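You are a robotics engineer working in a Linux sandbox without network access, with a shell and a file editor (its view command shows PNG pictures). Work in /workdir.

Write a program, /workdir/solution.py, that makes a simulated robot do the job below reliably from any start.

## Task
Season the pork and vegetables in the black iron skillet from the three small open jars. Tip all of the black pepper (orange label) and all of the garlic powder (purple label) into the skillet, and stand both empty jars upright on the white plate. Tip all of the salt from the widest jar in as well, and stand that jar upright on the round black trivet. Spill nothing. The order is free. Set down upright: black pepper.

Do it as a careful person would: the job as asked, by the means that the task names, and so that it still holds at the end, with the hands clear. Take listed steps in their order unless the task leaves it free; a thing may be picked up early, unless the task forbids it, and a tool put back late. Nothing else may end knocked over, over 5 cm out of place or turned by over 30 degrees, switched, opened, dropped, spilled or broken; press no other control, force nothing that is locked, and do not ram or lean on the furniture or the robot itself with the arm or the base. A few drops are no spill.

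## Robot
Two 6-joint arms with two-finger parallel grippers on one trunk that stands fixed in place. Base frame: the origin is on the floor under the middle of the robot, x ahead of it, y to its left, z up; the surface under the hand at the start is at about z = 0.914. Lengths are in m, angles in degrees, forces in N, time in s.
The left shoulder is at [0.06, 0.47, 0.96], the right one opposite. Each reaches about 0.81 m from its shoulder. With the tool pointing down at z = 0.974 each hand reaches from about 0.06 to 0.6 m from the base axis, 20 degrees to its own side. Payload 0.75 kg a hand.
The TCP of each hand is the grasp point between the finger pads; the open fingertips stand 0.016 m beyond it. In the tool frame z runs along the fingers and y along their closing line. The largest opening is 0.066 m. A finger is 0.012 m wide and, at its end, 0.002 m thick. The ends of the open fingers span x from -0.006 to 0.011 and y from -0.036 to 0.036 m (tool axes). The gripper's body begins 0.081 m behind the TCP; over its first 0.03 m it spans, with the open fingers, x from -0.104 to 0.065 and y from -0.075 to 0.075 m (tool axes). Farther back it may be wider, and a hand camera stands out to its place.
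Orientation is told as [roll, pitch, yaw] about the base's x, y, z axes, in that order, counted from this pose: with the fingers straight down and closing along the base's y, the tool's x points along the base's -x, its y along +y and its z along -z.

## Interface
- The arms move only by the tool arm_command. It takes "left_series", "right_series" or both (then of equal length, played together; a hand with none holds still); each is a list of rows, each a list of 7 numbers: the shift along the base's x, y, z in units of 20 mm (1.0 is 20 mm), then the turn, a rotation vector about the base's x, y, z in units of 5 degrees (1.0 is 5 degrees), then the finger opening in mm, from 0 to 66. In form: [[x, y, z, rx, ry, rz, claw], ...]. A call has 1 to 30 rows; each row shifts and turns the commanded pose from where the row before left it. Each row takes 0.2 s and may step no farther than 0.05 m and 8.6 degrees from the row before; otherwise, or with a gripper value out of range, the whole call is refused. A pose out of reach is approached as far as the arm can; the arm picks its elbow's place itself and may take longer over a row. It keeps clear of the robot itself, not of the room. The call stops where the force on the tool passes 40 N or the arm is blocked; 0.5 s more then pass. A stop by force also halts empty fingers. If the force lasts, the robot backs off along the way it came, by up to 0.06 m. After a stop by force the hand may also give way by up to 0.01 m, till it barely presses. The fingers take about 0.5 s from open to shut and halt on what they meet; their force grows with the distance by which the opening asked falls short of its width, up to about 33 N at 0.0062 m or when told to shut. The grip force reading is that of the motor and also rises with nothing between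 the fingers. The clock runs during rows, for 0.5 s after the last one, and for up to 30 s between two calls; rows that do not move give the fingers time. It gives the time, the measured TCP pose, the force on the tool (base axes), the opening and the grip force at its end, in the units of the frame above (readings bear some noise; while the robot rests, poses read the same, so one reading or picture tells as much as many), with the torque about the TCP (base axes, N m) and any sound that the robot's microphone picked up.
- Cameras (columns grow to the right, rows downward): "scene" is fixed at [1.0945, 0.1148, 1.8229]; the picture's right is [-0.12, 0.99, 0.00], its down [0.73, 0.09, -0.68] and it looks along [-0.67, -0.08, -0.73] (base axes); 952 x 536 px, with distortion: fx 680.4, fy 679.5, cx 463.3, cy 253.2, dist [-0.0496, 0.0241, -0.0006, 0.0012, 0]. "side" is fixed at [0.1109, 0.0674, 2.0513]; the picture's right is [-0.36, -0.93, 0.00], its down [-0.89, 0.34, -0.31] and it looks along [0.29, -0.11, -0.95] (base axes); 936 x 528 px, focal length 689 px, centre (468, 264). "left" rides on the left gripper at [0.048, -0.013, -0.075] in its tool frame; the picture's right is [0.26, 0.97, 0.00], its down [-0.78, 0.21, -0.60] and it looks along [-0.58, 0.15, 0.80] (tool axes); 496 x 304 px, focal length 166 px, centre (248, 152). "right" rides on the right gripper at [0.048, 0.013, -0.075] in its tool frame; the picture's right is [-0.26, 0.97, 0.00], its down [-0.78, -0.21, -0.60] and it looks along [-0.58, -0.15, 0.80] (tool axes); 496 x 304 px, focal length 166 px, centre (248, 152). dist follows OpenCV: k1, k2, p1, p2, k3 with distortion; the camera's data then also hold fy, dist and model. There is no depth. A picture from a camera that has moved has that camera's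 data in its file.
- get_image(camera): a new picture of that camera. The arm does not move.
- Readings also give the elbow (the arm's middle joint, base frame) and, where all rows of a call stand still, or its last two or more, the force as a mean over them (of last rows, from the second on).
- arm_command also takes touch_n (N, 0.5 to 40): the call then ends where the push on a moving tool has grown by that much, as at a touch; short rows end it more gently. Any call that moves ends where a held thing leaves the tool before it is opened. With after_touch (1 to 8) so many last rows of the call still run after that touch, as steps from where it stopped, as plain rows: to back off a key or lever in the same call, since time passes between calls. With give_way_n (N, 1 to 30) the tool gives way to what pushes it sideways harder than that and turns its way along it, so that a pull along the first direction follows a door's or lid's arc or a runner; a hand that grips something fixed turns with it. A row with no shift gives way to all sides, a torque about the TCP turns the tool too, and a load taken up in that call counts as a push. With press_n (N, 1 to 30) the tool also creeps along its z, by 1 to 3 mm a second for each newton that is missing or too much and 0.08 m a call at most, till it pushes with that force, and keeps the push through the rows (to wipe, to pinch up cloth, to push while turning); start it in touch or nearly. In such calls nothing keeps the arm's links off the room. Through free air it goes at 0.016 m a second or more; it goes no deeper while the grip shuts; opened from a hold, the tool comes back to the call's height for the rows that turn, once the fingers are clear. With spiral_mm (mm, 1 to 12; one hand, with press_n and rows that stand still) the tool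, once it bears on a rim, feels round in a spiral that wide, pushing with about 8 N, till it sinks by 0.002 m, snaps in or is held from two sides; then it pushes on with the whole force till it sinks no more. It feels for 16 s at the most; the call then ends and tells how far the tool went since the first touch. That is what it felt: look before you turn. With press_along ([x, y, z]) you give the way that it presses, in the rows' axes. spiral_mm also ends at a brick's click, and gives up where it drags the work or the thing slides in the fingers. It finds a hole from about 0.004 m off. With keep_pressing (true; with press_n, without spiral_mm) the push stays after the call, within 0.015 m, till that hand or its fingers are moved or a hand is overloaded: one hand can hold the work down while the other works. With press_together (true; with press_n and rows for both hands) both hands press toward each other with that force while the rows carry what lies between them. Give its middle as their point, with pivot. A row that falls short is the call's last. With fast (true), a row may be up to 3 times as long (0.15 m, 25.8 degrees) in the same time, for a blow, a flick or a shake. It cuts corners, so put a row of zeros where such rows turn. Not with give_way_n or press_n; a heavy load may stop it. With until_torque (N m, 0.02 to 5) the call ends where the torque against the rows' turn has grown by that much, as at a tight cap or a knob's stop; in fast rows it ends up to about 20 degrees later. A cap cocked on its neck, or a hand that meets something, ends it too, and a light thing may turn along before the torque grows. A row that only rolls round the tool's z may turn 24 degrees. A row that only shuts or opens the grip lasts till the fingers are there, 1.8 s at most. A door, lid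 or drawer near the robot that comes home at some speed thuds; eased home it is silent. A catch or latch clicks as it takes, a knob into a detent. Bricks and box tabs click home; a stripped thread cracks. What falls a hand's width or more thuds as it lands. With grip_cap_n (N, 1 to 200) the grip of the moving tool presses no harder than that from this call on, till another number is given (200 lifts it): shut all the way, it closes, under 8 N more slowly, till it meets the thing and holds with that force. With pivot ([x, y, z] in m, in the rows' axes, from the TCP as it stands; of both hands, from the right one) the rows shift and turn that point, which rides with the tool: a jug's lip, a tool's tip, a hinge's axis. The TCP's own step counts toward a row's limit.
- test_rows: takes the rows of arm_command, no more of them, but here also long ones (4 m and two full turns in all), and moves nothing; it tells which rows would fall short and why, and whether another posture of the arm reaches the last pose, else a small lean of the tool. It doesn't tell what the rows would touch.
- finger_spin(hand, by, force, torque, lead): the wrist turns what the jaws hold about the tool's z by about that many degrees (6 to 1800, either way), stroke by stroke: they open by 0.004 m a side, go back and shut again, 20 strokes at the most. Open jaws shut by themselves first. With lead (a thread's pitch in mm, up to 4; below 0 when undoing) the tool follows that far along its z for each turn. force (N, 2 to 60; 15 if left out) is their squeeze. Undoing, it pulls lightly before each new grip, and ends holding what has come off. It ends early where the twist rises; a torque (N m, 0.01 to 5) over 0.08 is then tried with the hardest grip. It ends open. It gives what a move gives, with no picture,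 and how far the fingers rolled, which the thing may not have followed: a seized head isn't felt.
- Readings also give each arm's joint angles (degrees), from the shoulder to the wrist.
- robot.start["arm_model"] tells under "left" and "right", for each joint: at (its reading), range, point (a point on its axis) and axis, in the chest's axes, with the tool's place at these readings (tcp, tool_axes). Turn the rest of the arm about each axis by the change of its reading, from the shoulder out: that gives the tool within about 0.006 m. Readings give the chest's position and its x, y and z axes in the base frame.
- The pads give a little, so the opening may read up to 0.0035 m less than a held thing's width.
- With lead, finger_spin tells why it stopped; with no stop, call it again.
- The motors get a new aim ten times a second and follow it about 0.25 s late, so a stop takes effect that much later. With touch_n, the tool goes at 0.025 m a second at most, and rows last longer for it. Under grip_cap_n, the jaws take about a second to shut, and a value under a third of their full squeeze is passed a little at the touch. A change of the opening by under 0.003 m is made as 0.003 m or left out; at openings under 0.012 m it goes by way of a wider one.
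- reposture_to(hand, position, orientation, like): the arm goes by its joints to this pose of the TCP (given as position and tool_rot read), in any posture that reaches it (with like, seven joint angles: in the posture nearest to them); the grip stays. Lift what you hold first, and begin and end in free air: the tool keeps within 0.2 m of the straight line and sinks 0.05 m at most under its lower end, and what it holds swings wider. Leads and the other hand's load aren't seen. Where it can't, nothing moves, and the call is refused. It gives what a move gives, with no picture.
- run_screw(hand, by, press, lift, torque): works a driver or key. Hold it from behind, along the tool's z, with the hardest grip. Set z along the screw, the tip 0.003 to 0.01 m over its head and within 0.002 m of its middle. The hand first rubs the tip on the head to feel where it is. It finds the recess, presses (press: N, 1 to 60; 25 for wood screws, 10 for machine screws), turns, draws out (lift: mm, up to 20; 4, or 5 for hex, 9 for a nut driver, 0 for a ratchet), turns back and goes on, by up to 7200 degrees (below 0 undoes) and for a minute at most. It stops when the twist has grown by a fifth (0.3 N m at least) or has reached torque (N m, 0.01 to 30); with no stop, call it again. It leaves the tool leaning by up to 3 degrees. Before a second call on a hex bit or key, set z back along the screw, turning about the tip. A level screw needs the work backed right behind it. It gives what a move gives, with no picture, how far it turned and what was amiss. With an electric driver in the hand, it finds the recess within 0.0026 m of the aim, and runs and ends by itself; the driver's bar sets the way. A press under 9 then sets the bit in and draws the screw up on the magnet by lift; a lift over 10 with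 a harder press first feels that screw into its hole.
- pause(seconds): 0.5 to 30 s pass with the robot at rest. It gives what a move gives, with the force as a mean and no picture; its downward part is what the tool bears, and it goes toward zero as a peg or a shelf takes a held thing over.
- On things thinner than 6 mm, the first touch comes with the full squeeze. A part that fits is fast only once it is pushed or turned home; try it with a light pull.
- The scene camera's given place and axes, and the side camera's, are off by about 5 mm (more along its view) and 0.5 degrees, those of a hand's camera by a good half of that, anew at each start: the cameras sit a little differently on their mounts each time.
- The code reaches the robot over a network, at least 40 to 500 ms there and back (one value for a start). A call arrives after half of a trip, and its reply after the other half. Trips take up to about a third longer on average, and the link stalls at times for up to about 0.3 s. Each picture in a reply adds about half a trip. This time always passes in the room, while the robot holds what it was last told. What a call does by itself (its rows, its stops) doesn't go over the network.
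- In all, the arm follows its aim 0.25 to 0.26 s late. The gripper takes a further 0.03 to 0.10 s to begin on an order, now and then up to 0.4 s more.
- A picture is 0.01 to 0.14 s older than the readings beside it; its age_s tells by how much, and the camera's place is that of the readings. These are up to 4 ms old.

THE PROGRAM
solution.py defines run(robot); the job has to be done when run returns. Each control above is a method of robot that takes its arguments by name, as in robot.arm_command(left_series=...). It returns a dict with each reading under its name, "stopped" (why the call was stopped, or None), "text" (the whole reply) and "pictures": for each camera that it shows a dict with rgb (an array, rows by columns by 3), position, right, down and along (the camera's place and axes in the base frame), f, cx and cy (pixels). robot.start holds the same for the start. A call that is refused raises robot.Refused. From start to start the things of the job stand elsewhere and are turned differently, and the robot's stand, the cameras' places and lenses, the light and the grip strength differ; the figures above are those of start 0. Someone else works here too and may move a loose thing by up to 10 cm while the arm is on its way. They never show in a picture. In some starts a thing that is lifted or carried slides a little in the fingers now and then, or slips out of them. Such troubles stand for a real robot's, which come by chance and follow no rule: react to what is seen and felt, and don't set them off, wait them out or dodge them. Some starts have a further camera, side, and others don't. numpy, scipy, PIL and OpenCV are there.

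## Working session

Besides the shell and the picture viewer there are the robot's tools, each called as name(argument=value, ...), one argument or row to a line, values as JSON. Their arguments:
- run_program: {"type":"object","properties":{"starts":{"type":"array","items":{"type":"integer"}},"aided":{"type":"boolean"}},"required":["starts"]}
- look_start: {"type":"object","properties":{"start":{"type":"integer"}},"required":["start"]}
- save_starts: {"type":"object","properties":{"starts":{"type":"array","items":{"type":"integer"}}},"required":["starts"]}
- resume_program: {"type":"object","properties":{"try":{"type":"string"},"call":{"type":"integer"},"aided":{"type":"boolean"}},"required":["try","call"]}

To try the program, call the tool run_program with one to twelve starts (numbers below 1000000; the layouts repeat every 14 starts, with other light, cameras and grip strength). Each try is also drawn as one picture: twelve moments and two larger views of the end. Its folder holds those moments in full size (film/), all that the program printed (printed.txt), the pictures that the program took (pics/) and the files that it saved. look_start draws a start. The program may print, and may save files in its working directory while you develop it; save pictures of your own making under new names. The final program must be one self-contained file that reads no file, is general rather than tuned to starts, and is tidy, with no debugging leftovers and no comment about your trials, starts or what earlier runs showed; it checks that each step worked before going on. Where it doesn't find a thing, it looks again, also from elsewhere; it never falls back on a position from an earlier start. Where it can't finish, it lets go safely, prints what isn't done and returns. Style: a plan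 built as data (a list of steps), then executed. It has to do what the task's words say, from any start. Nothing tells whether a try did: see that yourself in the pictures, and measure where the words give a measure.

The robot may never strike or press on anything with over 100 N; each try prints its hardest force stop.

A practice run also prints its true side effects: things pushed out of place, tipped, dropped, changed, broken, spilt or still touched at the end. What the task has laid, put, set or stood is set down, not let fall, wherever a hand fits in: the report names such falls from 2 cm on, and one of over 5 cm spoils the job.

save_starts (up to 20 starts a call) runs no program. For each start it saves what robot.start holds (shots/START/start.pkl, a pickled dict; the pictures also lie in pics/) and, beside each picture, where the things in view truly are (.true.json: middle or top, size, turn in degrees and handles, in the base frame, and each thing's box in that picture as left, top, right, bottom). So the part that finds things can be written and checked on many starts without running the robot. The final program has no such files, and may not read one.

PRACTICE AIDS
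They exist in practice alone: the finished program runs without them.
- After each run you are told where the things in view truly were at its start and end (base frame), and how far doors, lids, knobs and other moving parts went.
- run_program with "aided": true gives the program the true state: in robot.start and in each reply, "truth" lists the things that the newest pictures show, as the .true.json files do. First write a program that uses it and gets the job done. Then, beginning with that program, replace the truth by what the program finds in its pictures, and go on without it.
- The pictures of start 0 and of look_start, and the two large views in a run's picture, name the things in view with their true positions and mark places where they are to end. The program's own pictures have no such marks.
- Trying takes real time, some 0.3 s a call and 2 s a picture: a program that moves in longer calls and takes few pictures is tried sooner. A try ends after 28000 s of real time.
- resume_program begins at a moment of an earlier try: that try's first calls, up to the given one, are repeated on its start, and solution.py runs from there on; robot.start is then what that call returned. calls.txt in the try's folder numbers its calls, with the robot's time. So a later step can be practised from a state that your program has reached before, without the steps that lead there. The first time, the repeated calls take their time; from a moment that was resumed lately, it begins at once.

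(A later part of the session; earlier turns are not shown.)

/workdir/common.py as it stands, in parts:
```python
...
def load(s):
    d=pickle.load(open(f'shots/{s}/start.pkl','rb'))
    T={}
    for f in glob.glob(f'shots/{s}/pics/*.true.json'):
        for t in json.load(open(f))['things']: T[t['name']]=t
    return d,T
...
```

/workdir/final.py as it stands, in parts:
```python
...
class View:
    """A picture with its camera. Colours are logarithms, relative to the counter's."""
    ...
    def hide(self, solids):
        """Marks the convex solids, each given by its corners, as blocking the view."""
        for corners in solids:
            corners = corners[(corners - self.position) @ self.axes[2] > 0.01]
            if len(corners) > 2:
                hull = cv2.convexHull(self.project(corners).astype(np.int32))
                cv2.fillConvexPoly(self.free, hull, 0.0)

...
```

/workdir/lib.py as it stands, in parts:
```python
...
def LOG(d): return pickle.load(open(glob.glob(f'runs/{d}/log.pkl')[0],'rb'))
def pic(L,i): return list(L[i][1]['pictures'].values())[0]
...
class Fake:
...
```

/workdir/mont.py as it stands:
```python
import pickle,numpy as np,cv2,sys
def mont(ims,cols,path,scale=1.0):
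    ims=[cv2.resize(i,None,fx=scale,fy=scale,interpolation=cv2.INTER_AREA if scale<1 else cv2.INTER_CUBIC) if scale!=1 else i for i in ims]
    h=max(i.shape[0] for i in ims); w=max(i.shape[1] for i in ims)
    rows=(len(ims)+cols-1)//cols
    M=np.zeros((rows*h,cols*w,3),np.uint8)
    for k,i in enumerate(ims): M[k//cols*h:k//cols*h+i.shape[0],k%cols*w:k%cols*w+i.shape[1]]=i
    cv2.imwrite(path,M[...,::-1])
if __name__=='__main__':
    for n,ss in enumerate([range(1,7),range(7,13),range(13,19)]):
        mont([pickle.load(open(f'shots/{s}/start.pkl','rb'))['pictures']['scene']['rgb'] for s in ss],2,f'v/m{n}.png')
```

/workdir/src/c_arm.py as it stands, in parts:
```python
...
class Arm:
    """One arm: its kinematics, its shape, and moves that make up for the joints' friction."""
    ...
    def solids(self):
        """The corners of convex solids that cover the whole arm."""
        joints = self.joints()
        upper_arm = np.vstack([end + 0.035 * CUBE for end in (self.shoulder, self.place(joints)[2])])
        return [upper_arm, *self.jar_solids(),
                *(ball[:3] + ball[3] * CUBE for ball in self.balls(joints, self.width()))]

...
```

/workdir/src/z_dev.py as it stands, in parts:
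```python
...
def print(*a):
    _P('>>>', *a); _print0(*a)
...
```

run_program(
  starts=[1,2,4,5,8,9,10,11],
  aided=true,
)

```text
start 1: the program ran to its end; ended at 584 s after 236 calls; force stops 0; side effects: none; picture: runs/017_start1/film.png
truly, at the start (base frame, m): coarse salt jar middle [0.706, -0.247, 0.954], turned 25.0 degrees; iron skillet middle [0.673, 0.05, 0.945], turned 0.0 degrees; trivet middle [0.545, -0.298, 0.923], turned -97.0 degrees; garlic powder jar middle [0.698, 0.223, 0.957], turned -155.0 degrees; side plate middle [0.547, 0.311, 0.924], turned -4.0 degrees; black pepper jar middle [0.694, 0.401, 0.957], turned 158.0 degrees; oven mode dial middle [0.417, -0.58, 0.812], turned to 0.0 degrees (shut 0.0, open 270.0); carrot slice middle [0.56, 0.05, 0.925], turned -90.0 degrees; rice glass middle [0.59, -0.7, 0.96], turned -90.0 degrees; smoked pork chunk middle [0.609, 0.097, 0.928], turned -90.0 degrees; smoked pork chunk middle [0.571, -0.001, 0.928], turned -90.0 degrees
truly, at the end (base frame, m): coarse salt jar middle [0.555, -0.298, 0.972], turned 21.0 degrees; iron skillet middle [0.673, 0.05, 0.945], turned 0.0 degrees; trivet middle [0.545, -0.298, 0.923], turned -97.0 degrees; garlic powder jar middle [0.573, 0.278, 0.963], turned -155.0 degrees; side plate middle [0.547, 0.311, 0.924], turned -4.0 degrees; black pepper jar middle [0.522, 0.327, 0.963], turned 135.0 degrees; oven mode dial middle [0.417, -0.58, 0.812], turned to 0.0 degrees (shut 0.0, open 270.0); carrot slice middle [0.56, 0.05, 0.925], turned -90.0 degrees; smoked pork chunk middle [0.609, 0.097, 0.928], turned -90.0 degrees; rice glass middle [0.59, -0.7, 0.96], turned -90.0 degrees; smoked pork chunk middle [0.571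, -0.001, 0.928], turned -90.0 degrees
truly, parts that move: oven mode dial turns from 0 (shut) to 270 (open) degrees: 0 at the start, 0 to 0 on the way, 0 at the end; top drawer slides from 0 (shut) to 475 (open) mm: 0 at the start, 0 to 0 on the way, 0 at the end; rear left burner knob turns from 0 (shut) to 150 (open) degrees: 0 at the start, 0 to 0 on the way, 0 at the end; front left burner knob turns from 0 (shut) to 150 (open) degrees: 0 at the start, 0 to 0 on the way, 0 at the end; pepper mill crank turns from 0 (shut) to 360 (open) degrees: 0 at the start, 0 to 0 on the way, 0 at the end
take, black pepper jar: the black pepper jar slipped out of the fingers
check, salt jar: the salt jar is not seen on the trivet
take, salt jar: the salt jar is not where it was
take, salt jar: the salt jar is not where it was
take, salt jar: the salt jar is not where it was
take, salt jar: the salt jar is not where it was
take, salt jar: the salt jar is not where it was
take, salt jar: the salt jar is not where it was
take, salt jar: the salt jar is not where it was
take, salt jar: the salt jar is not where it was
Not done: the salt jar does not stand on the trivet

start 2: the program ran to its end; ended at 350 s after 136 calls; force stops 0; side effects: none; picture: runs/017_start2/film.png
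truly, at the start (base frame, m): coarse salt jar middle [0.65, -0.267, 0.954], turned -102.0 degrees; iron skillet middle [0.623, 0.0, 0.945], turned 0.0 degrees; trivet middle [0.489, -0.276, 0.923], turned 77.0 degrees; garlic powder jar middle [0.654, 0.277, 0.957], turned 4.0 degrees; side plate middle [0.504, 0.274, 0.924], turned 83.0 degrees; black pepper jar middle [0.638, 0.452, 0.957], turned 164.0 degrees; oven mode dial middle [0.367, -0.63, 0.812], turned to 0.0 degrees (shut 0.0, open 270.0); carrot slice middle [0.51, 0.0, 0.925], turned -90.0 degrees; smoked pork chunk middle [0.559, 0.047, 0.928], turned -90.0 degrees; rice glass middle [0.54, -0.75, 0.96], turned -90.0 degrees; smoked pork chunk middle [0.521, -0.051, 0.928], turned -90.0 degrees
truly, at the end (base frame, m): coarse salt jar middle [0.65, -0.267, 0.954], turned -102.0 degrees; iron skillet middle [0.623, 0.0, 0.945], turned 0.0 degrees; trivet middle [0.489, -0.276, 0.923], turned 77.0 degrees; garlic powder jar middle [0.656, 0.281, 0.957], turned 4.0 degrees; side plate middle [0.504, 0.274, 0.924], turned 83.0 degrees; black pepper jar middle [0.64, 0.454, 0.957], turned 165.0 degrees; oven mode dial middle [0.367, -0.63, 0.812], turned to 0.0 degrees (shut 0.0, open 270.0); carrot slice middle [0.51, 0.0, 0.925], turned -90.0 degrees; smoked pork chunk middle [0.559, 0.047, 0.928], turned -90.0 degrees; rice glass middle [0.54, -0.75, 0.96], turned -90.0 degrees; smoked pork chunk middle [0.521, -0.051, 0.928], turned -90.0 degrees
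truly, parts that move: oven mode dial turns from 0 (shut) to 270 (open) degrees: 0 at the start, 0 to 0 on the way, 0 at the end; top drawer slides from 0 (shut) to 475 (open) mm: 0 at the start, 0 to 0 on the way, 0 at the end; rear left burner knob turns from 0 (shut) to 150 (open) degrees: 0 at the start, 0 to 0 on the way, 0 at the end; front left burner knob turns from 0 (shut) to 150 (open) degrees: 0 at the start, 0 to 0 on the way, 0 at the end; pepper mill crank turns from 0 (shut) to 360 (open) degrees: 0 at the start, 0 to 0 on the way, 0 at the end
stand, garlic powder jar: the plate is not where it was
stand, garlic powder jar: the plate is not where it was
stand, garlic powder jar: the plate is not where it was
stand, garlic powder jar: the goal is out of the left arm's reach
stand, garlic powder jar: the goal is out of the left arm's reach
stand, garlic powder jar: the goal is out of the left arm's reach
stand, garlic powder jar: the goal is out of the left arm's reach
stand, garlic powder jar: the goal is out of the left arm's reach
stand, garlic powder jar: the goal is out of the left arm's reach
stand, black pepper jar: the goal is out of the left arm's reach
stand, black pepper jar: the goal is out of the left arm's reach
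stand, black pepper jar: the goal is out of the left arm's reach
stand, black pepper jar: the goal is out of the left arm's reach
stand, black pepper jar: the goal is out of the left arm's reach
stand, black pepper jar: the goal is out of the left arm's reach
stand, black pepper jar: the goal is out of the left arm's reach
stand, black pepper jar: the goal is out of the left arm's reach
stand, black pepper jar: the goal is out of the left arm's reach
take, salt jar: the plate is not where it was
take, salt jar: the goal is out of the right arm's reach
take, salt jar: the goal is out of the right arm's reach
take, salt jar: the goal is out of the right arm's reach
take, salt jar: the goal is out of the right arm's reach
take, salt jar: the goal is out of the right arm's reach
take, salt jar: the goal is out of the right arm's reach
take, salt jar: the goal is out of the right arm's reach
take, salt jar: the goal is out of the right arm's reach
Not done: the black pepper jar is not emptied; the garlic powder jar is not emptied; the salt jar is not emptied; the black pepper jar does not stand on the plate; the garlic powder jar does not stand on the plate; the salt jar does not stand on the trivet

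start 4: the program ran to its end; ended at 636 s after 167 calls; force stops 0; side effects: none; picture: runs/017_start4/film.png
truly, at the start (base frame, m): coarse salt jar middle [0.608, -0.2, 0.954], turned 32.0 degrees; iron skillet middle [0.623, 0.0, 0.945], turned 0.0 degrees; trivet middle [0.546, -0.358, 0.923], turned -171.0 degrees; garlic powder jar middle [0.653, 0.185, 0.957], turned 59.0 degrees; side plate middle [0.505, 0.26, 0.924], turned -90.0 degrees; black pepper jar middle [0.661, 0.302, 0.957], turned -105.0 degrees; oven mode dial middle [0.367, -0.63, 0.812], turned to 0.0 degrees (shut 0.0, open 270.0); rice glass middle [0.54, -0.75, 0.96], turned -90.0 degrees
truly, at the end (base frame, m): coarse salt jar middle [0.546, -0.35, 0.972], turned 20.0 degrees; iron skillet middle [0.623, 0.0, 0.945], turned 0.0 degrees; trivet middle [0.546, -0.358, 0.923], turned -171.0 degrees; garlic powder jar middle [0.526, 0.229, 0.963], turned 56.0 degrees; side plate middle [0.505, 0.26, 0.924], turned -90.0 degrees; black pepper jar middle [0.661, 0.302, 0.957], turned -105.0 degrees; oven mode dial middle [0.367, -0.63, 0.812], turned to 0.0 degrees (shut 0.0, open 270.0); rice glass middle [0.54, -0.75, 0.96], turned -90.0 degrees
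truly, parts that move: oven mode dial turns from 0 (shut) to 270 (open) degrees: 0 at the start, 0 to 0 on the way, 0 at the end; top drawer slides from 0 (shut) to 475 (open) mm: 0 at the start, 0 to 0 on the way, 0 at the end; rear left burner knob turns from 0 (shut) to 150 (open) degrees: 0 at the start, 0 to 0 on the way, 0 at the end; pepper mill crank turns from 0 (shut) to 360 (open) degrees: 0 at the start, 0 to 0 on the way, 0 at the end; front left burner knob turns from 0 (shut) to 150 (open) degrees: 0 at the start, 0 to 0 on the way, 0 at the end
take, black pepper jar: the plate is not where it was
take, black pepper jar: the plate is not where it was
take, black pepper jar: the plate is not where it was
take, black pepper jar: the plate is not where it was
take, black pepper jar: the plate is not where it was
take, black pepper jar: the plate is not where it was
take, black pepper jar: the plate is not where it was
take, black pepper jar: the plate is not where it was
take, black pepper jar: the plate is not where it was
Not done: the black pepper jar is not emptied; the black pepper jar does not stand on the plate

start 5: the program ran to its end; ended at 615 s after 210 calls; force stops 0; side effects: none; picture: runs/017_start5/film.png
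truly, at the start (base frame, m): coarse salt jar middle [0.612, -0.306, 0.954], turned -109.0 degrees; iron skillet middle [0.573, -0.05, 0.945], turned 0.0 degrees; trivet middle [0.47, -0.33, 0.923], turned -91.0 degrees; garlic powder jar middle [0.612, 0.12, 0.957], turned 27.0 degrees; side plate middle [0.442, 0.233, 0.924], turned 78.0 degrees; black pepper jar middle [0.608, 0.351, 0.957], turned -29.0 degrees; oven mode dial middle [0.317, -0.68, 0.812], turned to 0.0 degrees (shut 0.0, open 270.0); rice glass middle [0.49, -0.8, 0.96], turned -90.0 degrees; rear left burner knob middle [0.669, -0.543, 0.925], turned to 0.0 degrees (shut 0.0, open 150.0)
truly, at the end (base frame, m): coarse salt jar middle [0.474, -0.323, 0.972], turned -107.0 degrees; iron skillet middle [0.573, -0.05, 0.945], turned 0.0 degrees; trivet middle [0.47, -0.33, 0.923], turned -91.0 degrees; garlic powder jar middle [0.481, 0.234, 0.963], turned 35.0 degrees; side plate middle [0.442, 0.233, 0.924], turned 78.0 degrees; black pepper jar middle [0.412, 0.253, 0.963], turned -43.0 degrees; oven mode dial middle [0.317, -0.68, 0.812], turned to 0.0 degrees (shut 0.0, open 270.0); rice glass middle [0.49, -0.8, 0.96], turned -90.0 degrees; rear left burner knob middle [0.669, -0.543, 0.925], turned to 0.0 degrees (shut 0.0, open 150.0)
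truly, parts that move: oven mode dial turns from 0 (shut) to 270 (open) degrees: 0 at the start, 0 to 0 on the way, 0 at the end; rear left burner knob turns from 0 (shut) to 150 (open) degrees: 0 at the start, 0 to 0 on the way, 0 at the end; top drawer slides from 0 (shut) to 475 (open) mm: 0 at the start, 0 to 0 on the way, 0 at the end; pepper mill crank turns from 0 (shut) to 360 (open) degrees: 0 at the start, 0 to 0 on the way, 0 at the end; front left burner knob turns from 0 (shut) to 150 (open) degrees: 0 at the start, 0 to 0 on the way, 0 at the end
check, salt jar: the salt jar is not seen on the trivet
take, salt jar: the skillet is not where it was
take, salt jar: the skillet is not where it was
take, salt jar: the skillet is not where it was
take, salt jar: the skillet is not where it was
take, salt jar: the skillet is not where it was
take, salt jar: the skillet is not where it was
take, salt jar: the skillet is not where it was
take, salt jar: the skillet is not where it was
Not done: the salt jar does not stand on the trivet

start 8: the program ran to its end; ended at 583 s after 238 calls; force stops 0; side effects: none; picture: runs/017_start8/film.png
truly, at the start (base frame, m): coarse salt jar middle [0.537, -0.173, 0.954], turned 85.0 degrees; iron skillet middle [0.573, 0.0, 0.945], turned 0.0 degrees; trivet middle [0.464, -0.366, 0.923], turned 89.0 degrees; garlic powder jar middle [0.611, 0.202, 0.957], turned -140.0 degrees; side plate middle [0.444, 0.307, 0.924], turned -78.0 degrees; black pepper jar middle [0.6, 0.289, 0.957], turned -165.0 degrees; oven mode dial middle [0.317, -0.63, 0.812], turned to 0.0 degrees (shut 0.0, open 270.0); rice glass middle [0.49, -0.75, 0.96], turned -90.0 degrees; rear left burner knob middle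 [0.669, -0.493, 0.925], turned to 0.0 degrees (shut 0.0, open 150.0)
truly, at the end (base frame, m): coarse salt jar middle [0.466, -0.37, 0.972], turned 45.0 degrees; iron skillet middle [0.573, 0.0, 0.945], turned 0.0 degrees; trivet middle [0.464, -0.366, 0.923], turned 89.0 degrees; garlic powder jar middle [0.419, 0.331, 0.963], turned -108.0 degrees; side plate middle [0.444, 0.307, 0.924], turned -78.0 degrees; black pepper jar middle [0.486, 0.311, 0.963], turned -149.0 degrees; oven mode dial middle [0.317, -0.63, 0.812], turned to 0.0 degrees (shut 0.0, open 270.0); rice glass middle [0.49, -0.75, 0.96], turned -90.0 degrees; rear left burner knob middle [0.669, -0.493, 0.925], turned to 0.0 degrees (shut 0.0, open 150.0)
truly, parts that move: oven mode dial turns from 0 (shut) to 270 (open) degrees: 0 at the start, 0 to 0 on the way, 0 at the end; rear left burner knob turns from 0 (shut) to 150 (open) degrees: 0 at the start, 0 to 0 on the way, 0 at the end; top drawer slides from 0 (shut) to 475 (open) mm: 0 at the start, 0 to 0 on the way, 0 at the end; pepper mill crank turns from 0 (shut) to 360 (open) degrees: 0 at the start, 0 to 0 on the way, 0 at the end; front left burner knob turns from 0 (shut) to 150 (open) degrees: 0 at the start, 0 to 0 on the way, 0 at the end
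check, salt jar: the salt jar is not seen on the trivet
take, salt jar: the hand camera does not see the salt jar in its place
take, salt jar: the hand camera does not see the salt jar in its place
take, salt jar: the salt jar is not where it was
take, salt jar: the salt jar is not where it was
take, salt jar: the salt jar is not where it was
take, salt jar: the hand camera does not see the salt jar in its place
take, salt jar: the salt jar is not where it was
take, salt jar: the salt jar is not where it was
Not done: the salt jar does not stand on the trivet

start 9: the program ran to its end; ended at 321 s after 172 calls; force stops 0; side effects: none; picture: runs/017_start9/film.png
truly, at the start (base frame, m): coarse salt jar middle [0.651, -0.256, 0.954], turned -2.0 degrees; iron skillet middle [0.623, 0.0, 0.945], turned 0.0 degrees; trivet middle [0.488, -0.291, 0.923], turned 81.0 degrees; garlic powder jar middle [0.657, 0.188, 0.957], turned 132.0 degrees; side plate middle [0.492, 0.27, 0.924], turned 4.0 degrees; black pepper jar middle [0.658, 0.434, 0.957], turned 23.0 degrees; oven mode dial middle [0.367, -0.63, 0.812], turned to 0.0 degrees (shut 0.0, open 270.0); carrot slice middle [0.51, 0.0, 0.925], turned -90.0 degrees; rice glass middle [0.54, -0.75, 0.96], turned -90.0 degrees; smoked pork chunk middle [0.559, 0.047, 0.928], turned -90.0 degrees; smoked pork chunk middle [0.521, -0.051, 0.928], turned -90.0 degrees
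truly, at the end (base frame, m): coarse salt jar middle [0.491, -0.29, 0.972], turned -30.0 degrees; iron skillet middle [0.623, 0.0, 0.945], turned 0.0 degrees; trivet middle [0.488, -0.291, 0.923], turned 81.0 degrees; garlic powder jar middle [0.523, 0.235, 0.963], turned 121.0 degrees; side plate middle [0.492, 0.27, 0.924], turned 4.0 degrees; black pepper jar middle [0.461, 0.273, 0.963], turned -6.0 degrees; oven mode dial middle [0.367, -0.63, 0.812], turned to 0.0 degrees (shut 0.0, open 270.0); carrot slice middle [0.51, 0.0, 0.925], turned -90.0 degrees; smoked pork chunk middle [0.559, 0.047, 0.928], turned -90.0 degrees; rice glass middle [0.54, -0.75, 0.96], turned -90.0 degrees; smoked pork chunk middle [0.521, -0.051, 0.928], turned -90.0 degrees
truly, parts that move: oven mode dial turns from 0 (shut) to 270 (open) degrees: 0 at the start, 0 to 0 on the way, 0 at the end; top drawer slides from 0 (shut) to 475 (open) mm: 0 at the start, 0 to 0 on the way, 0 at the end; rear left burner knob turns from 0 (shut) to 150 (open) degrees: 0 at the start, 0 to 0 on the way, 0 at the end; pepper mill crank turns from 0 (shut) to 360 (open) degrees: 0 at the start, 0 to 0 on the way, 0 at the end; front left burner knob turns from 0 (shut) to 150 (open) degrees: 0 at the start, 0 to 0 on the way, 0 at the end
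check, salt jar: the salt jar is not seen on the trivet
take, salt jar: the goal is out of the right arm's reach
take, salt jar: the goal is out of the right arm's reach
take, salt jar: the goal is out of the right arm's reach
take, salt jar: the goal is out of the right arm's reach
take, salt jar: the goal is out of the right arm's reach
take, salt jar: the goal is out of the right arm's reach
take, salt jar: the goal is out of the right arm's reach
take, salt jar: the goal is out of the right arm's reach
Not done: the salt jar does not stand on the trivet

start 10: the program ran to its end; ended at 1198 s after 545 calls; force stops 0; side effects: none; picture: runs/017_start10/film.png
truly, at the start (base frame, m): coarse salt jar middle [0.606, -0.249, 0.954], turned -20.0 degrees; iron skillet middle [0.573, 0.05, 0.945], turned 0.0 degrees; trivet middle [0.447, -0.254, 0.923], turned -178.0 degrees; garlic powder jar middle [0.608, 0.293, 0.957], turned 133.0 degrees; side plate middle [0.45, 0.368, 0.924], turned 101.0 degrees; black pepper jar middle [0.613, 0.404, 0.957], turned -18.0 degrees; oven mode dial middle [0.317, -0.58, 0.812], turned to 0.0 degrees (shut 0.0, open 270.0); rice glass middle [0.49, -0.7, 0.96], turned -90.0 degrees; carrot slice middle [0.46, 0.05, 0.925], turned -90.0 degrees; smoked pork chunk middle [0.509, 0.097, 0.928], turned -90.0 degrees; smoked pork chunk middle [0.471, -0.001, 0.928], turned -90.0 degrees; onion sliver middle [0.561, 0.069, 0.923], turned -90.0 degrees; onion piece middle [0.521, -0.004, 0.925], turned -83.0 degrees; rear left burner knob middle [0.669, -0.443, 0.925], turned to 0.0 degrees (shut 0.0, open 150.0); onion piece middle [0.539, 0.004, 0.922], turned -90.0 degrees; front left burner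 knob middle [0.669, -0.543, 0.925], turned to 0.0 degrees (shut 0.0, open 150.0)
truly, at the end (base frame, m): coarse salt jar middle [0.446, -0.253, 0.972], turned -25.0 degrees; iron skillet middle [0.573, 0.05, 0.945], turned 0.0 degrees; trivet middle [0.447, -0.254, 0.923], turned -178.0 degrees; garlic powder jar middle [0.417, 0.372, 0.963], turned 135.0 degrees; side plate middle [0.451, 0.368, 0.924], turned 102.0 degrees; black pepper jar middle [0.481, 0.392, 0.963], turned -14.0 degrees; smoked pork chunk middle [0.509, 0.097, 0.928], turned -90.0 degrees; carrot slice middle [0.46, 0.05, 0.925], turned -90.0 degrees; rice glass middle [0.49, -0.7, 0.96], turned -90.0 degrees; oven mode dial middle [0.317, -0.58, 0.812], turned to 0.0 degrees (shut 0.0, open 270.0); smoked pork chunk middle [0.471, -0.001, 0.928], turned -90.0 degrees; onion sliver middle [0.561, 0.069, 0.923], turned -90.0 degrees; onion piece middle [0.519, -0.004, 0.924], turned -84.0 degrees; onion piece middle [0.539, 0.004, 0.922], turned -90.0 degrees; rear left burner knob middle [0.669, -0.443, 0.925], turned to 0.0 degrees (shut 0.0, open 150.0); front left burner knob middle [0.669, -0.543, 0.925], turned to 0.0 degrees (shut 0.0, open 150.0)
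truly, parts that move: oven mode dial turns from 0 (shut) to 270 (open) degrees: 0 at the start, 0 to 0 on the way, 0 at the end; rear left burner knob turns from 0 (shut) to 150 (open) degrees: 0 at the start, 0 to 0 on the way, 0 at the end; front left burner knob turns from 0 (shut) to 150 (open) degrees: 0 at the start, 0 to 0 on the way, 0 at the end; top drawer slides from 0 (shut) to 475 (open) mm: 0 at the start, 0 to 0 on the way, 0 at the end; pepper mill crank turns from 0 (shut) to 360 (open) degrees: 0 at the start, 0 to 0 on the way, 0 at the end
check, salt jar: the salt jar is not seen on the trivet
take, salt jar: the hand camera does not see the salt jar in its place
check, salt jar: the salt jar is not seen on the trivet
check, salt jar: the salt jar is not seen on the trivet
check, salt jar: the salt jar is not seen on the trivet
check, salt jar: the salt jar is not seen on the trivet
check, salt jar: the salt jar is not seen on the trivet
check, salt jar: the salt jar is not seen on the trivet
check, salt jar: the salt jar is not seen on the trivet
Not done: the salt jar does not stand on the trivet

start 11: the program ran to its end; ended at 361 s after 193 calls; force stops 0; side effects: none; picture: runs/017_start11/film.png
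truly, at the start (base frame, m): coarse salt jar middle [0.61, -0.337, 0.954], turned 168.0 degrees; iron skillet middle [0.573, -0.05, 0.945], turned 0.0 degrees; trivet middle [0.419, -0.326, 0.923], turned -1.0 degrees; garlic powder jar middle [0.599, 0.145, 0.957], turned -132.0 degrees; side plate middle [0.427, 0.237, 0.924], turned 90.0 degrees; black pepper jar middle [0.592, 0.291, 0.957], turned 3.0 degrees; oven mode dial middle [0.317, -0.68, 0.812], turned to 0.0 degrees (shut 0.0, open 270.0); rice glass middle [0.49, -0.8, 0.96], turned -90.0 degrees; rear left burner knob middle [0.669, -0.543, 0.925], turned to 0.0 degrees (shut 0.0, open 150.0)
truly, at the end (base frame, m): coarse salt jar middle [0.422, -0.317, 0.972], turned 177.0 degrees; iron skillet middle [0.573, -0.05, 0.945], turned 0.0 degrees; trivet middle [0.419, -0.326, 0.923], turned -1.0 degrees; garlic powder jar middle [0.4, 0.249, 0.963], turned -105.0 degrees; side plate middle [0.427, 0.237, 0.924], turned 90.0 degrees; black pepper jar middle [0.466, 0.229, 0.963], turned -8.0 degrees; oven mode dial middle [0.317, -0.68, 0.812], turned to 0.0 degrees (shut 0.0, open 270.0); rice glass middle [0.49, -0.8, 0.96], turned -90.0 degrees; rear left burner knob middle [0.669, -0.543, 0.925], turned to 0.0 degrees (shut 0.0, open 150.0)
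truly, parts that move: oven mode dial turns from 0 (shut) to 270 (open) degrees: 0 at the start, 0 to 0 on the way, 0 at the end; rear left burner knob turns from 0 (shut) to 150 (open) degrees: 0 at the start, 0 to 0 on the way, 0 at the end; top drawer slides from 0 (shut) to 475 (open) mm: 0 at the start, 0 to 0 on the way, 0 at the end; pepper mill crank turns from 0 (shut) to 360 (open) degrees: 0 at the start, 0 to 0 on the way, 0 at the end; front left burner knob turns from 0 (shut) to 150 (open) degrees: 0 at the start, 0 to 0 on the way, 0 at the end
take, garlic powder jar: the garlic powder jar has slid in the fingers
All three jars are emptied and stand in place.
```

```bash
cd /workdir; python3 - <<'E'
import pickle,glob
n=0;m=0
for f in glob.glob('shots/*/start.pkl'):
    d=pickle.load(open(f,'rb')); n+=1; m+='side' in d['pictures']
print(n,m)
E
for s in 2 4 5; do echo == $s; grep -B7 -m3 ">>>" runs/017_start$s/out.txt | grep -v TRUE | cut -c1-150 | tail -22; done; grep -c "locate" runs/017*/out.txt
```

```text
40 40
== 2
      fit plate s0.78 shift [-3.4  0.9  4.8] err [-7.4 -1.1  4.8]
33 stand/move/follow t96.6 l 20 d [126.9 -22.2 -73.4] at [0.5168 0.2431 1.0016] F [1.9, -1.5, 6.9] w 0.0383 
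34 stand/move/follow t98.0 l 3 d [ 0.7 -4.4 34.9] at [0.5168 0.2394 1.0133] F [-0.8, 2.5, -10.1] w 0.0383 
35 stand/need_unmoved/update_map/fixed_views pic scene
      locate plate [0.538 0.366 0.914] err [34. 92.  0.]
>>> stand, garlic powder jar: the plate is not where it was
36 recover/rise/move/follow t101.9 l 6 d [-1.7  0.3 56.5] at [0.5183 0.2385 1.0703] F [0.0, 1.4, -9.8] w 0.0383 
37 stand/need/update_map/fixed_views pic scene
      locate plate [0.54  0.368 0.914] err [36. 94.  0.]
38 stand/hover/swing/follow t108.1 l 12 d [-108.3   89.6  -19.6] at [0.4093 0.328  1.0665] F [9.3, -9.4, 5.2] w 0.0383 
39 stand/hover/need_unmoved/update_map/fixed_views pic scene
>>> stand, garlic powder jar: the plate is not where it was
--
      locate plate [0.506 0.274 0.914] err [2. 0. 0.]
      fit plate s0.78 shift [-7.5 -2.   5. ] err [-5.5 -2.   5. ]
44 stand/move/follow t121.1 l 20 d [123.3  -1.8 -56.7] at [0.5359 0.2723 1.0078] F [2.3, -1.6, 6.7] w 0.0383 
45 stand/need_unmoved/update_map/fixed_views pic scene
      locate plate None err None
      locate plate [ 0.504 -0.484  0.914] err [   0. -758.    0.]
>>> stand, garlic powder jar: the plate is not where it was
== 4
      locate plate [0.48  0.228 0.914] err [-25. -32.   0.]
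      locate trivet [ 0.532 -0.34   0.914] err [-14.  18.   0.]
      locate salt jar [ 0.594 -0.188  0.914] err [-14.  12.   0.]
>>> take, black pepper jar: the plate is not where it was
--
      locate salt jar [ 0.594 -0.188  0.914] err [-14.  12.   0.]
11 take/hover/swing/follow t64.4 l 30 d [218.6 -86.3 -59.5] at [0.5112 0.387  1.1082] F [-14.7, 2.3, -7.2] w 0.0661 
12 take/hover/swing/follow t69.7 l 22 d [108.  -60.4 -41.2] at [0.6193 0.3256 1.0651] F [-17.9, 5.0, -5.5] w 0.0661 
13 take/hover/need_unmoved/update_map/fixed_views pic scene
      locate plate [0.472 0.232 0.914] err [-33. -28.   0.]
      locate trivet [ 0.532 -0.34   0.914] err [-14.  18.   0.]
      locate salt jar [ 0.594 -0.188  0.914] err [-14.  12.   0.]
>>> take, black pepper jar: the plate is not where it was
--
      locate salt jar [ 0.594 -0.188  0.914] err [-14.  12.   0.]
18 take/hover/swing/follow t107.7 l 30 d [218.8 -86.9 -59.8] at [0.51   0.3868 1.1083] F [-14.9, 1.7, -6.7] w 0.0661 
19 take/hover/swing/follow t113.1 l 22 d [108.1 -60.2 -41.6] at [0.6187 0.3267 1.0659] F [-13.5, 3.0, -2.4] w 0.0661 
20 take/hover/need_unmoved/update_map/fixed_views pic scene
      locate plate [0.472 0.232 0.914] err [-33. -28.   0.]
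      locate trivet [ 0.532 -0.34   0.914] err [-14.  18.   0.]
      locate salt jar [ 0.594 -0.188  0.914] err [-14.  12.   0.]
>>> take, black pepper jar: the plate is not where it was
== 5
      locate skillet [ 0.512 -0.068  0.914] err [  2. -18.   0.]
162 check/fixed_views pic scene
      locate salt jar None err None
>>> check, salt jar: the salt jar is not seen on the trivet
--
      locate salt jar [ 0.742 -0.064  0.914] err [268. 259. -18.]
164 take/hover/swing/follow t390.3 r 30 d [233.  158.9 -54.7] at [ 0.5278 -0.3135  1.1132] F [-17.7, -6.2, -8.1] w 0.066 
165 take/hover/swing/follow t396.3 r 25 d [ 96.3 168.9 -56.6] at [ 0.6255 -0.144   1.052 ] F [-22.2, -11.8, -7.3] w 0.066 
166 take/hover/need_unmoved/update_map/fixed_views pic scene
      locate plate [0.442 0.21  0.914] err [  0. -23.   0.]
      locate skillet [ 0.524 -0.092  0.914] err [ 14. -42.   0.]
      locate salt jar [ 0.74  -0.064  0.914] err [266. 259. -18.]
>>> take, salt jar: the skillet is not where it was
--
      locate salt jar [ 0.742 -0.064  0.914] err [268. 259. -18.]
170 take/hover/swing/follow t419.6 r 30 d [236.8 159.1 -56.1] at [ 0.5287 -0.3157  1.1151] F [-17.8, -6.3, -9.1] w 0.066 
171 take/hover/swing/follow t425.6 r 25 d [ 95.6 171.  -59.3] at [ 0.6249 -0.1438  1.0525] F [-21.5, -11.4, -5.3] w 0.066 
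172 take/hover/need_unmoved/update_map/fixed_views pic scene
      locate plate [0.44  0.212 0.914] err [ -2. -21.   0.]
      locate skillet [ 0.524 -0.092  0.914] err [ 14. -42.   0.]
      locate salt jar [ 0.74  -0.064  0.914] err [266. 259. -18.]
>>> take, salt jar: the skillet is not where it was
runs/017_start1/out.txt:38
runs/017_start10/out.txt:80
runs/017_start11/out.txt:10
runs/017_start2/out.txt:43
runs/017_start4/out.txt:81
runs/017_start5/out.txt:126
runs/017_start8/out.txt:35
runs/017_start9/out.txt:156
```

```bash
cd /workdir; cat t_moved.py; cat common.py; for s in 1 2 4 5 8 9 10 11; do echo == $s; awk '/fixed_views pic/{p=$1" "$2; next} /locate/ && p{print p, $0; next} {if($0 !~ /TRUE/) p=""}' runs/017_start$s/out.txt | sed 's/update_map\/fixed_views//; s/  */ /g' | cut -c1-130 | head -7; done
```

```text
from lib import *
for d in sorted(sum([glob.glob(f'runs/{a}*') for a in sys.argv[1:]],[])):
    L=pickle.load(open(d+'/log.pkl','rb')); T={}; out=[]
    for i,(t,r) in enumerate(L):
        tr=r.get('truth',[]); names=[x['name'] for x in tr]
        for x in tr:
            n=x['name']
            if names.count(n)>1 or any(w in n for w in('onion','pork','carrot')) or 'centre' not in x: continue
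            if n in T and np.linalg.norm(np.subtract(T[n],x['centre']))>0.008:
                if not n.endswith('jar') or (abs(T[n][2]-x['centre'][2])<0.002 and T[n][2]<0.96): out.append((i,t,n,T[n],x['centre']))
            T[n]=x['centre']
    print(d,len(T),out)
import pickle,json,glob,numpy as np,cv2
from mont import mont
def load(s):
    d=pickle.load(open(f'shots/{s}/start.pkl','rb'))
    T={}
    for f in glob.glob(f'shots/{s}/pics/*.true.json'):
        for t in json.load(open(f))['things']: T[t['name']]=t
    return d,T
def proj(c,P):
    P=np.asarray(P,float)-np.asarray(c['position'])
    x,y,z=P@np.asarray(c['right']),P@np.asarray(c['down']),P@np.asarray(c['along'])
    x,y=x/z,y/z
    if 'dist' in c:
        k1,k2,p1,p2,k3=c['dist']; r=x*x+y*y; k=1+k1*r+k2*r*r+k3*r**3
        x,y=x*k+2*p1*x*y+p2*(r+2*x*x),y*k+p1*(r+2*y*y)+2*p2*x*y
    return np.stack([c['cx']+c['f']*x,c['cy']+c.get('fy',c['f'])*y],-1)
np.set_printoptions(precision=4,suppress=True,linewidth=200)
def circ(c,r,z,n=90):
    a=np.linspace(0,2*np.pi,n,endpoint=False)
    return np.stack([c[0]+r*np.cos(a),c[1]+r*np.sin(a),np.full(n,z)],1)
def draw(im,c,P,col,sc=1,closed=True):
    z=(P-np.asarray(c['position']))@np.asarray(c['along'])
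    uv=(proj(c,P)+0.5)*sc-0.5
    for (u,v),zz in zip(uv,z):
        if zz>0.01 and abs(u)<5000 and abs(v)<5000: cv2.circle(im,(int(round(u)),int(round(v))),0 if sc<3 else 1,col,-1)
def loadlog(d):
    L=pickle.load(open(d+'/log.pkl','rb')); T={}
    for tag,r in L:
        for t in r.get('truth',[]): T.setdefault(t['name'],t)
    return L,T
def overlay(c,T,sc):
    im=cv2.resize(c['rgb'],None,fx=sc,fy=sc,interpolation=cv2.INTER_CUBIC)
    for n,t in T.items():
        p=t['centre']
        if 'jar' in n:
            for z in t['foot_top_z']: draw(im,c,circ(p,t['size'][0]/2,z,30),(255,0,0),sc)
        if n=='side plate': draw(im,c,circ(p,0.1,0.934),(255,0,0),sc)
        if n=='trivet': draw(im,c,circ(p,0.09,0.932),(255,0,0),sc)
        if n=='iron skillet': draw(im,c,circ([p[0]-0.0625,p[1]],0.13,0.964),(255,0,0),sc)
    return im
== 1
179 check/fixed_views locate salt jar None err None
180 take/need/ locate salt jar [ 0.6141 -0.2776 0.932 ] err [59. 20. 0.]
183 take/hover/need_unmoved/ locate salt jar [ 0.6141 -0.2776 0.932 ] err [59. 20. 0.]
187 take/need/ locate salt jar None err None
187 take/need/ locate salt jar None err None
188 take/need/ locate salt jar [ 0.606 -0.27 0.914] err [ 51. 28. -18.]
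191 take/hover/need_unmoved/ locate salt jar [ 0.606 -0.27 0.932] err [51. 28. 0.]
== 2
35 stand/need_unmoved/ locate plate [0.538 0.366 0.914] err [34. 92. 0.]
37 stand/need/ locate plate [0.54 0.368 0.914] err [36. 94. 0.]
45 stand/need_unmoved/ locate plate None err None
45 stand/need_unmoved/ locate plate [ 0.504 -0.484 0.914] err [ 0. -758. 0.]
47 stand/need/ locate plate [ 0.502 -0.486 0.914] err [ -2. -760. 0.]
48 stand/need/ locate plate [ 0.504 -0.476 0.914] err [ 0. -750. 0.]
49 stand/need/ locate plate [ 0.502 -0.486 0.914] err [ -2. -760. 0.]
== 4
1 plan/need/ locate trivet [ 0.532 -0.34 0.914] err [-14. 18. 0.]
1 plan/need/ locate salt jar [ 0.594 -0.188 0.914] err [-14. 12. 0.]
2 plan/align_cameras/fixed_views locate trivet [ 0.53 -0.342 0.914] err [-16. 16. 0.]
2 plan/align_cameras/fixed_views locate salt jar [ 0.594 -0.188 0.914] err [-14. 12. 0.]
3 take/need/ locate trivet [ 0.532 -0.34 0.914] err [-14. 18. 0.]
3 take/need/ locate salt jar [ 0.594 -0.188 0.914] err [-14. 12. 0.]
6 take/hover/need_unmoved/ locate plate [0.48 0.228 0.914] err [-25. -32. 0.]
== 5
1 plan/need/ locate plate [0.44 0.212 0.914] err [ -2. -21. 0.]
1 plan/need/ locate skillet [ 0.512 -0.068 0.914] err [ 2. -18. 0.]
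1 plan/need/ locate garlic powder jar [0.61 0.104 0.914] err [ -2. -16. 0.]
1 plan/need/ locate black pepper jar [0.602 0.328 0.914] err [ -6. -23. 0.]
2 plan/align_cameras/fixed_views locate plate [0.44 0.212 0.914] err [ -2. -21. 0.]
2 plan/align_cameras/fixed_views locate skillet [ 0.514 -0.066 0.914] err [ 4. -16. 0.]
2 plan/align_cameras/fixed_views locate black pepper jar [0.602 0.328 0.914] err [ -6. -23. 0.]
== 8
173 check/fixed_views locate salt jar None err None
174 take/need/ locate salt jar None err None
174 take/need/ locate salt jar [ 0.698 -0.558 0.914] err [ 232. -188. -18.]
177 take/hover/need_unmoved/ locate salt jar [ 0.698 -0.558 0.914] err [ 232. -188. -18.]
184 take/need/ locate salt jar [ 0.698 -0.558 0.914] err [ 232. -188. -18.]
187 take/hover/need_unmoved/ locate salt jar [ 0.698 -0.558 0.914] err [ 232. -188. -18.]
194 take/need/ locate salt jar [ 0.698 -0.558 0.914] err [ 232. -188. -18.]
== 9
1 plan/need/ locate plate [0.496 0.244 0.914] err [ 4. -26. 0.]
1 plan/need/ locate skillet [ 0.568 -0.024 0.914] err [ 8. -24. 0.]
1 plan/need/ locate trivet [ 0.496 -0.308 0.914] err [ 8. -17. 0.]
1 plan/need/ locate garlic powder jar [0.66 0.166 0.914] err [ 3. -22. 0.]
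1 plan/need/ locate black pepper jar [0.66 0.404 0.914] err [ 2. -30. 0.]
1 plan/need/ locate salt jar [ 0.654 -0.272 0.914] err [ 3. -16. 0.]
2 plan/align_cameras/fixed_views locate plate [0.496 0.244 0.914] err [ 4. -26. 0.]
== 10
167 check/fixed_views locate salt jar None err None
168 take/need/ locate salt jar None err None
168 take/need/ locate salt jar None err None
169 take/need/ locate salt jar None err None
176 take/hover/need_unmoved/ locate salt jar None err None
176 take/hover/need_unmoved/ locate salt jar None err None
183 take/need/ locate salt jar None err None
== 11
```

```bash
cd /workdir; cat > t_occ.py <<'E'
from lib import *
def views_at(run,i):
    L=LOG(run); f=Fake(L[0][1]); A=[Arm(f,h) for h in('left','right')]
    last=[r for t,r in L[:i] if 'left_position' in r][-1]
    for a in A: a.reading=last
    v=View(pic(L,i)); v.hide(s for a in A for s in a.solids()); return v
if __name__=='__main__':
    ims=[]
    for a in sys.argv[1:]:
        run,i=a.split(':'); v=views_at(run,int(i))
        im=np.clip(v.rgb,0,255).astype(np.uint8); e=cv2.Canny((v.free*255).astype(np.uint8),50,100)>0; im[e]=(255,0,0)
        ims.append(im[40:440,130:800])
    while len(ims)%2: ims.append(ims[0]*0)
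    cv2.imwrite('v/m.png',np.vstack([np.hstack(ims[i:i+2]) for i in range(0,len(ims),2)])[...,::-1])
E
python3 t_occ.py 017_start2:35 017_start2:45 017_start4:6 017_start5:166 017_start8:173 017_start10:167
```

```text
(no output)
```

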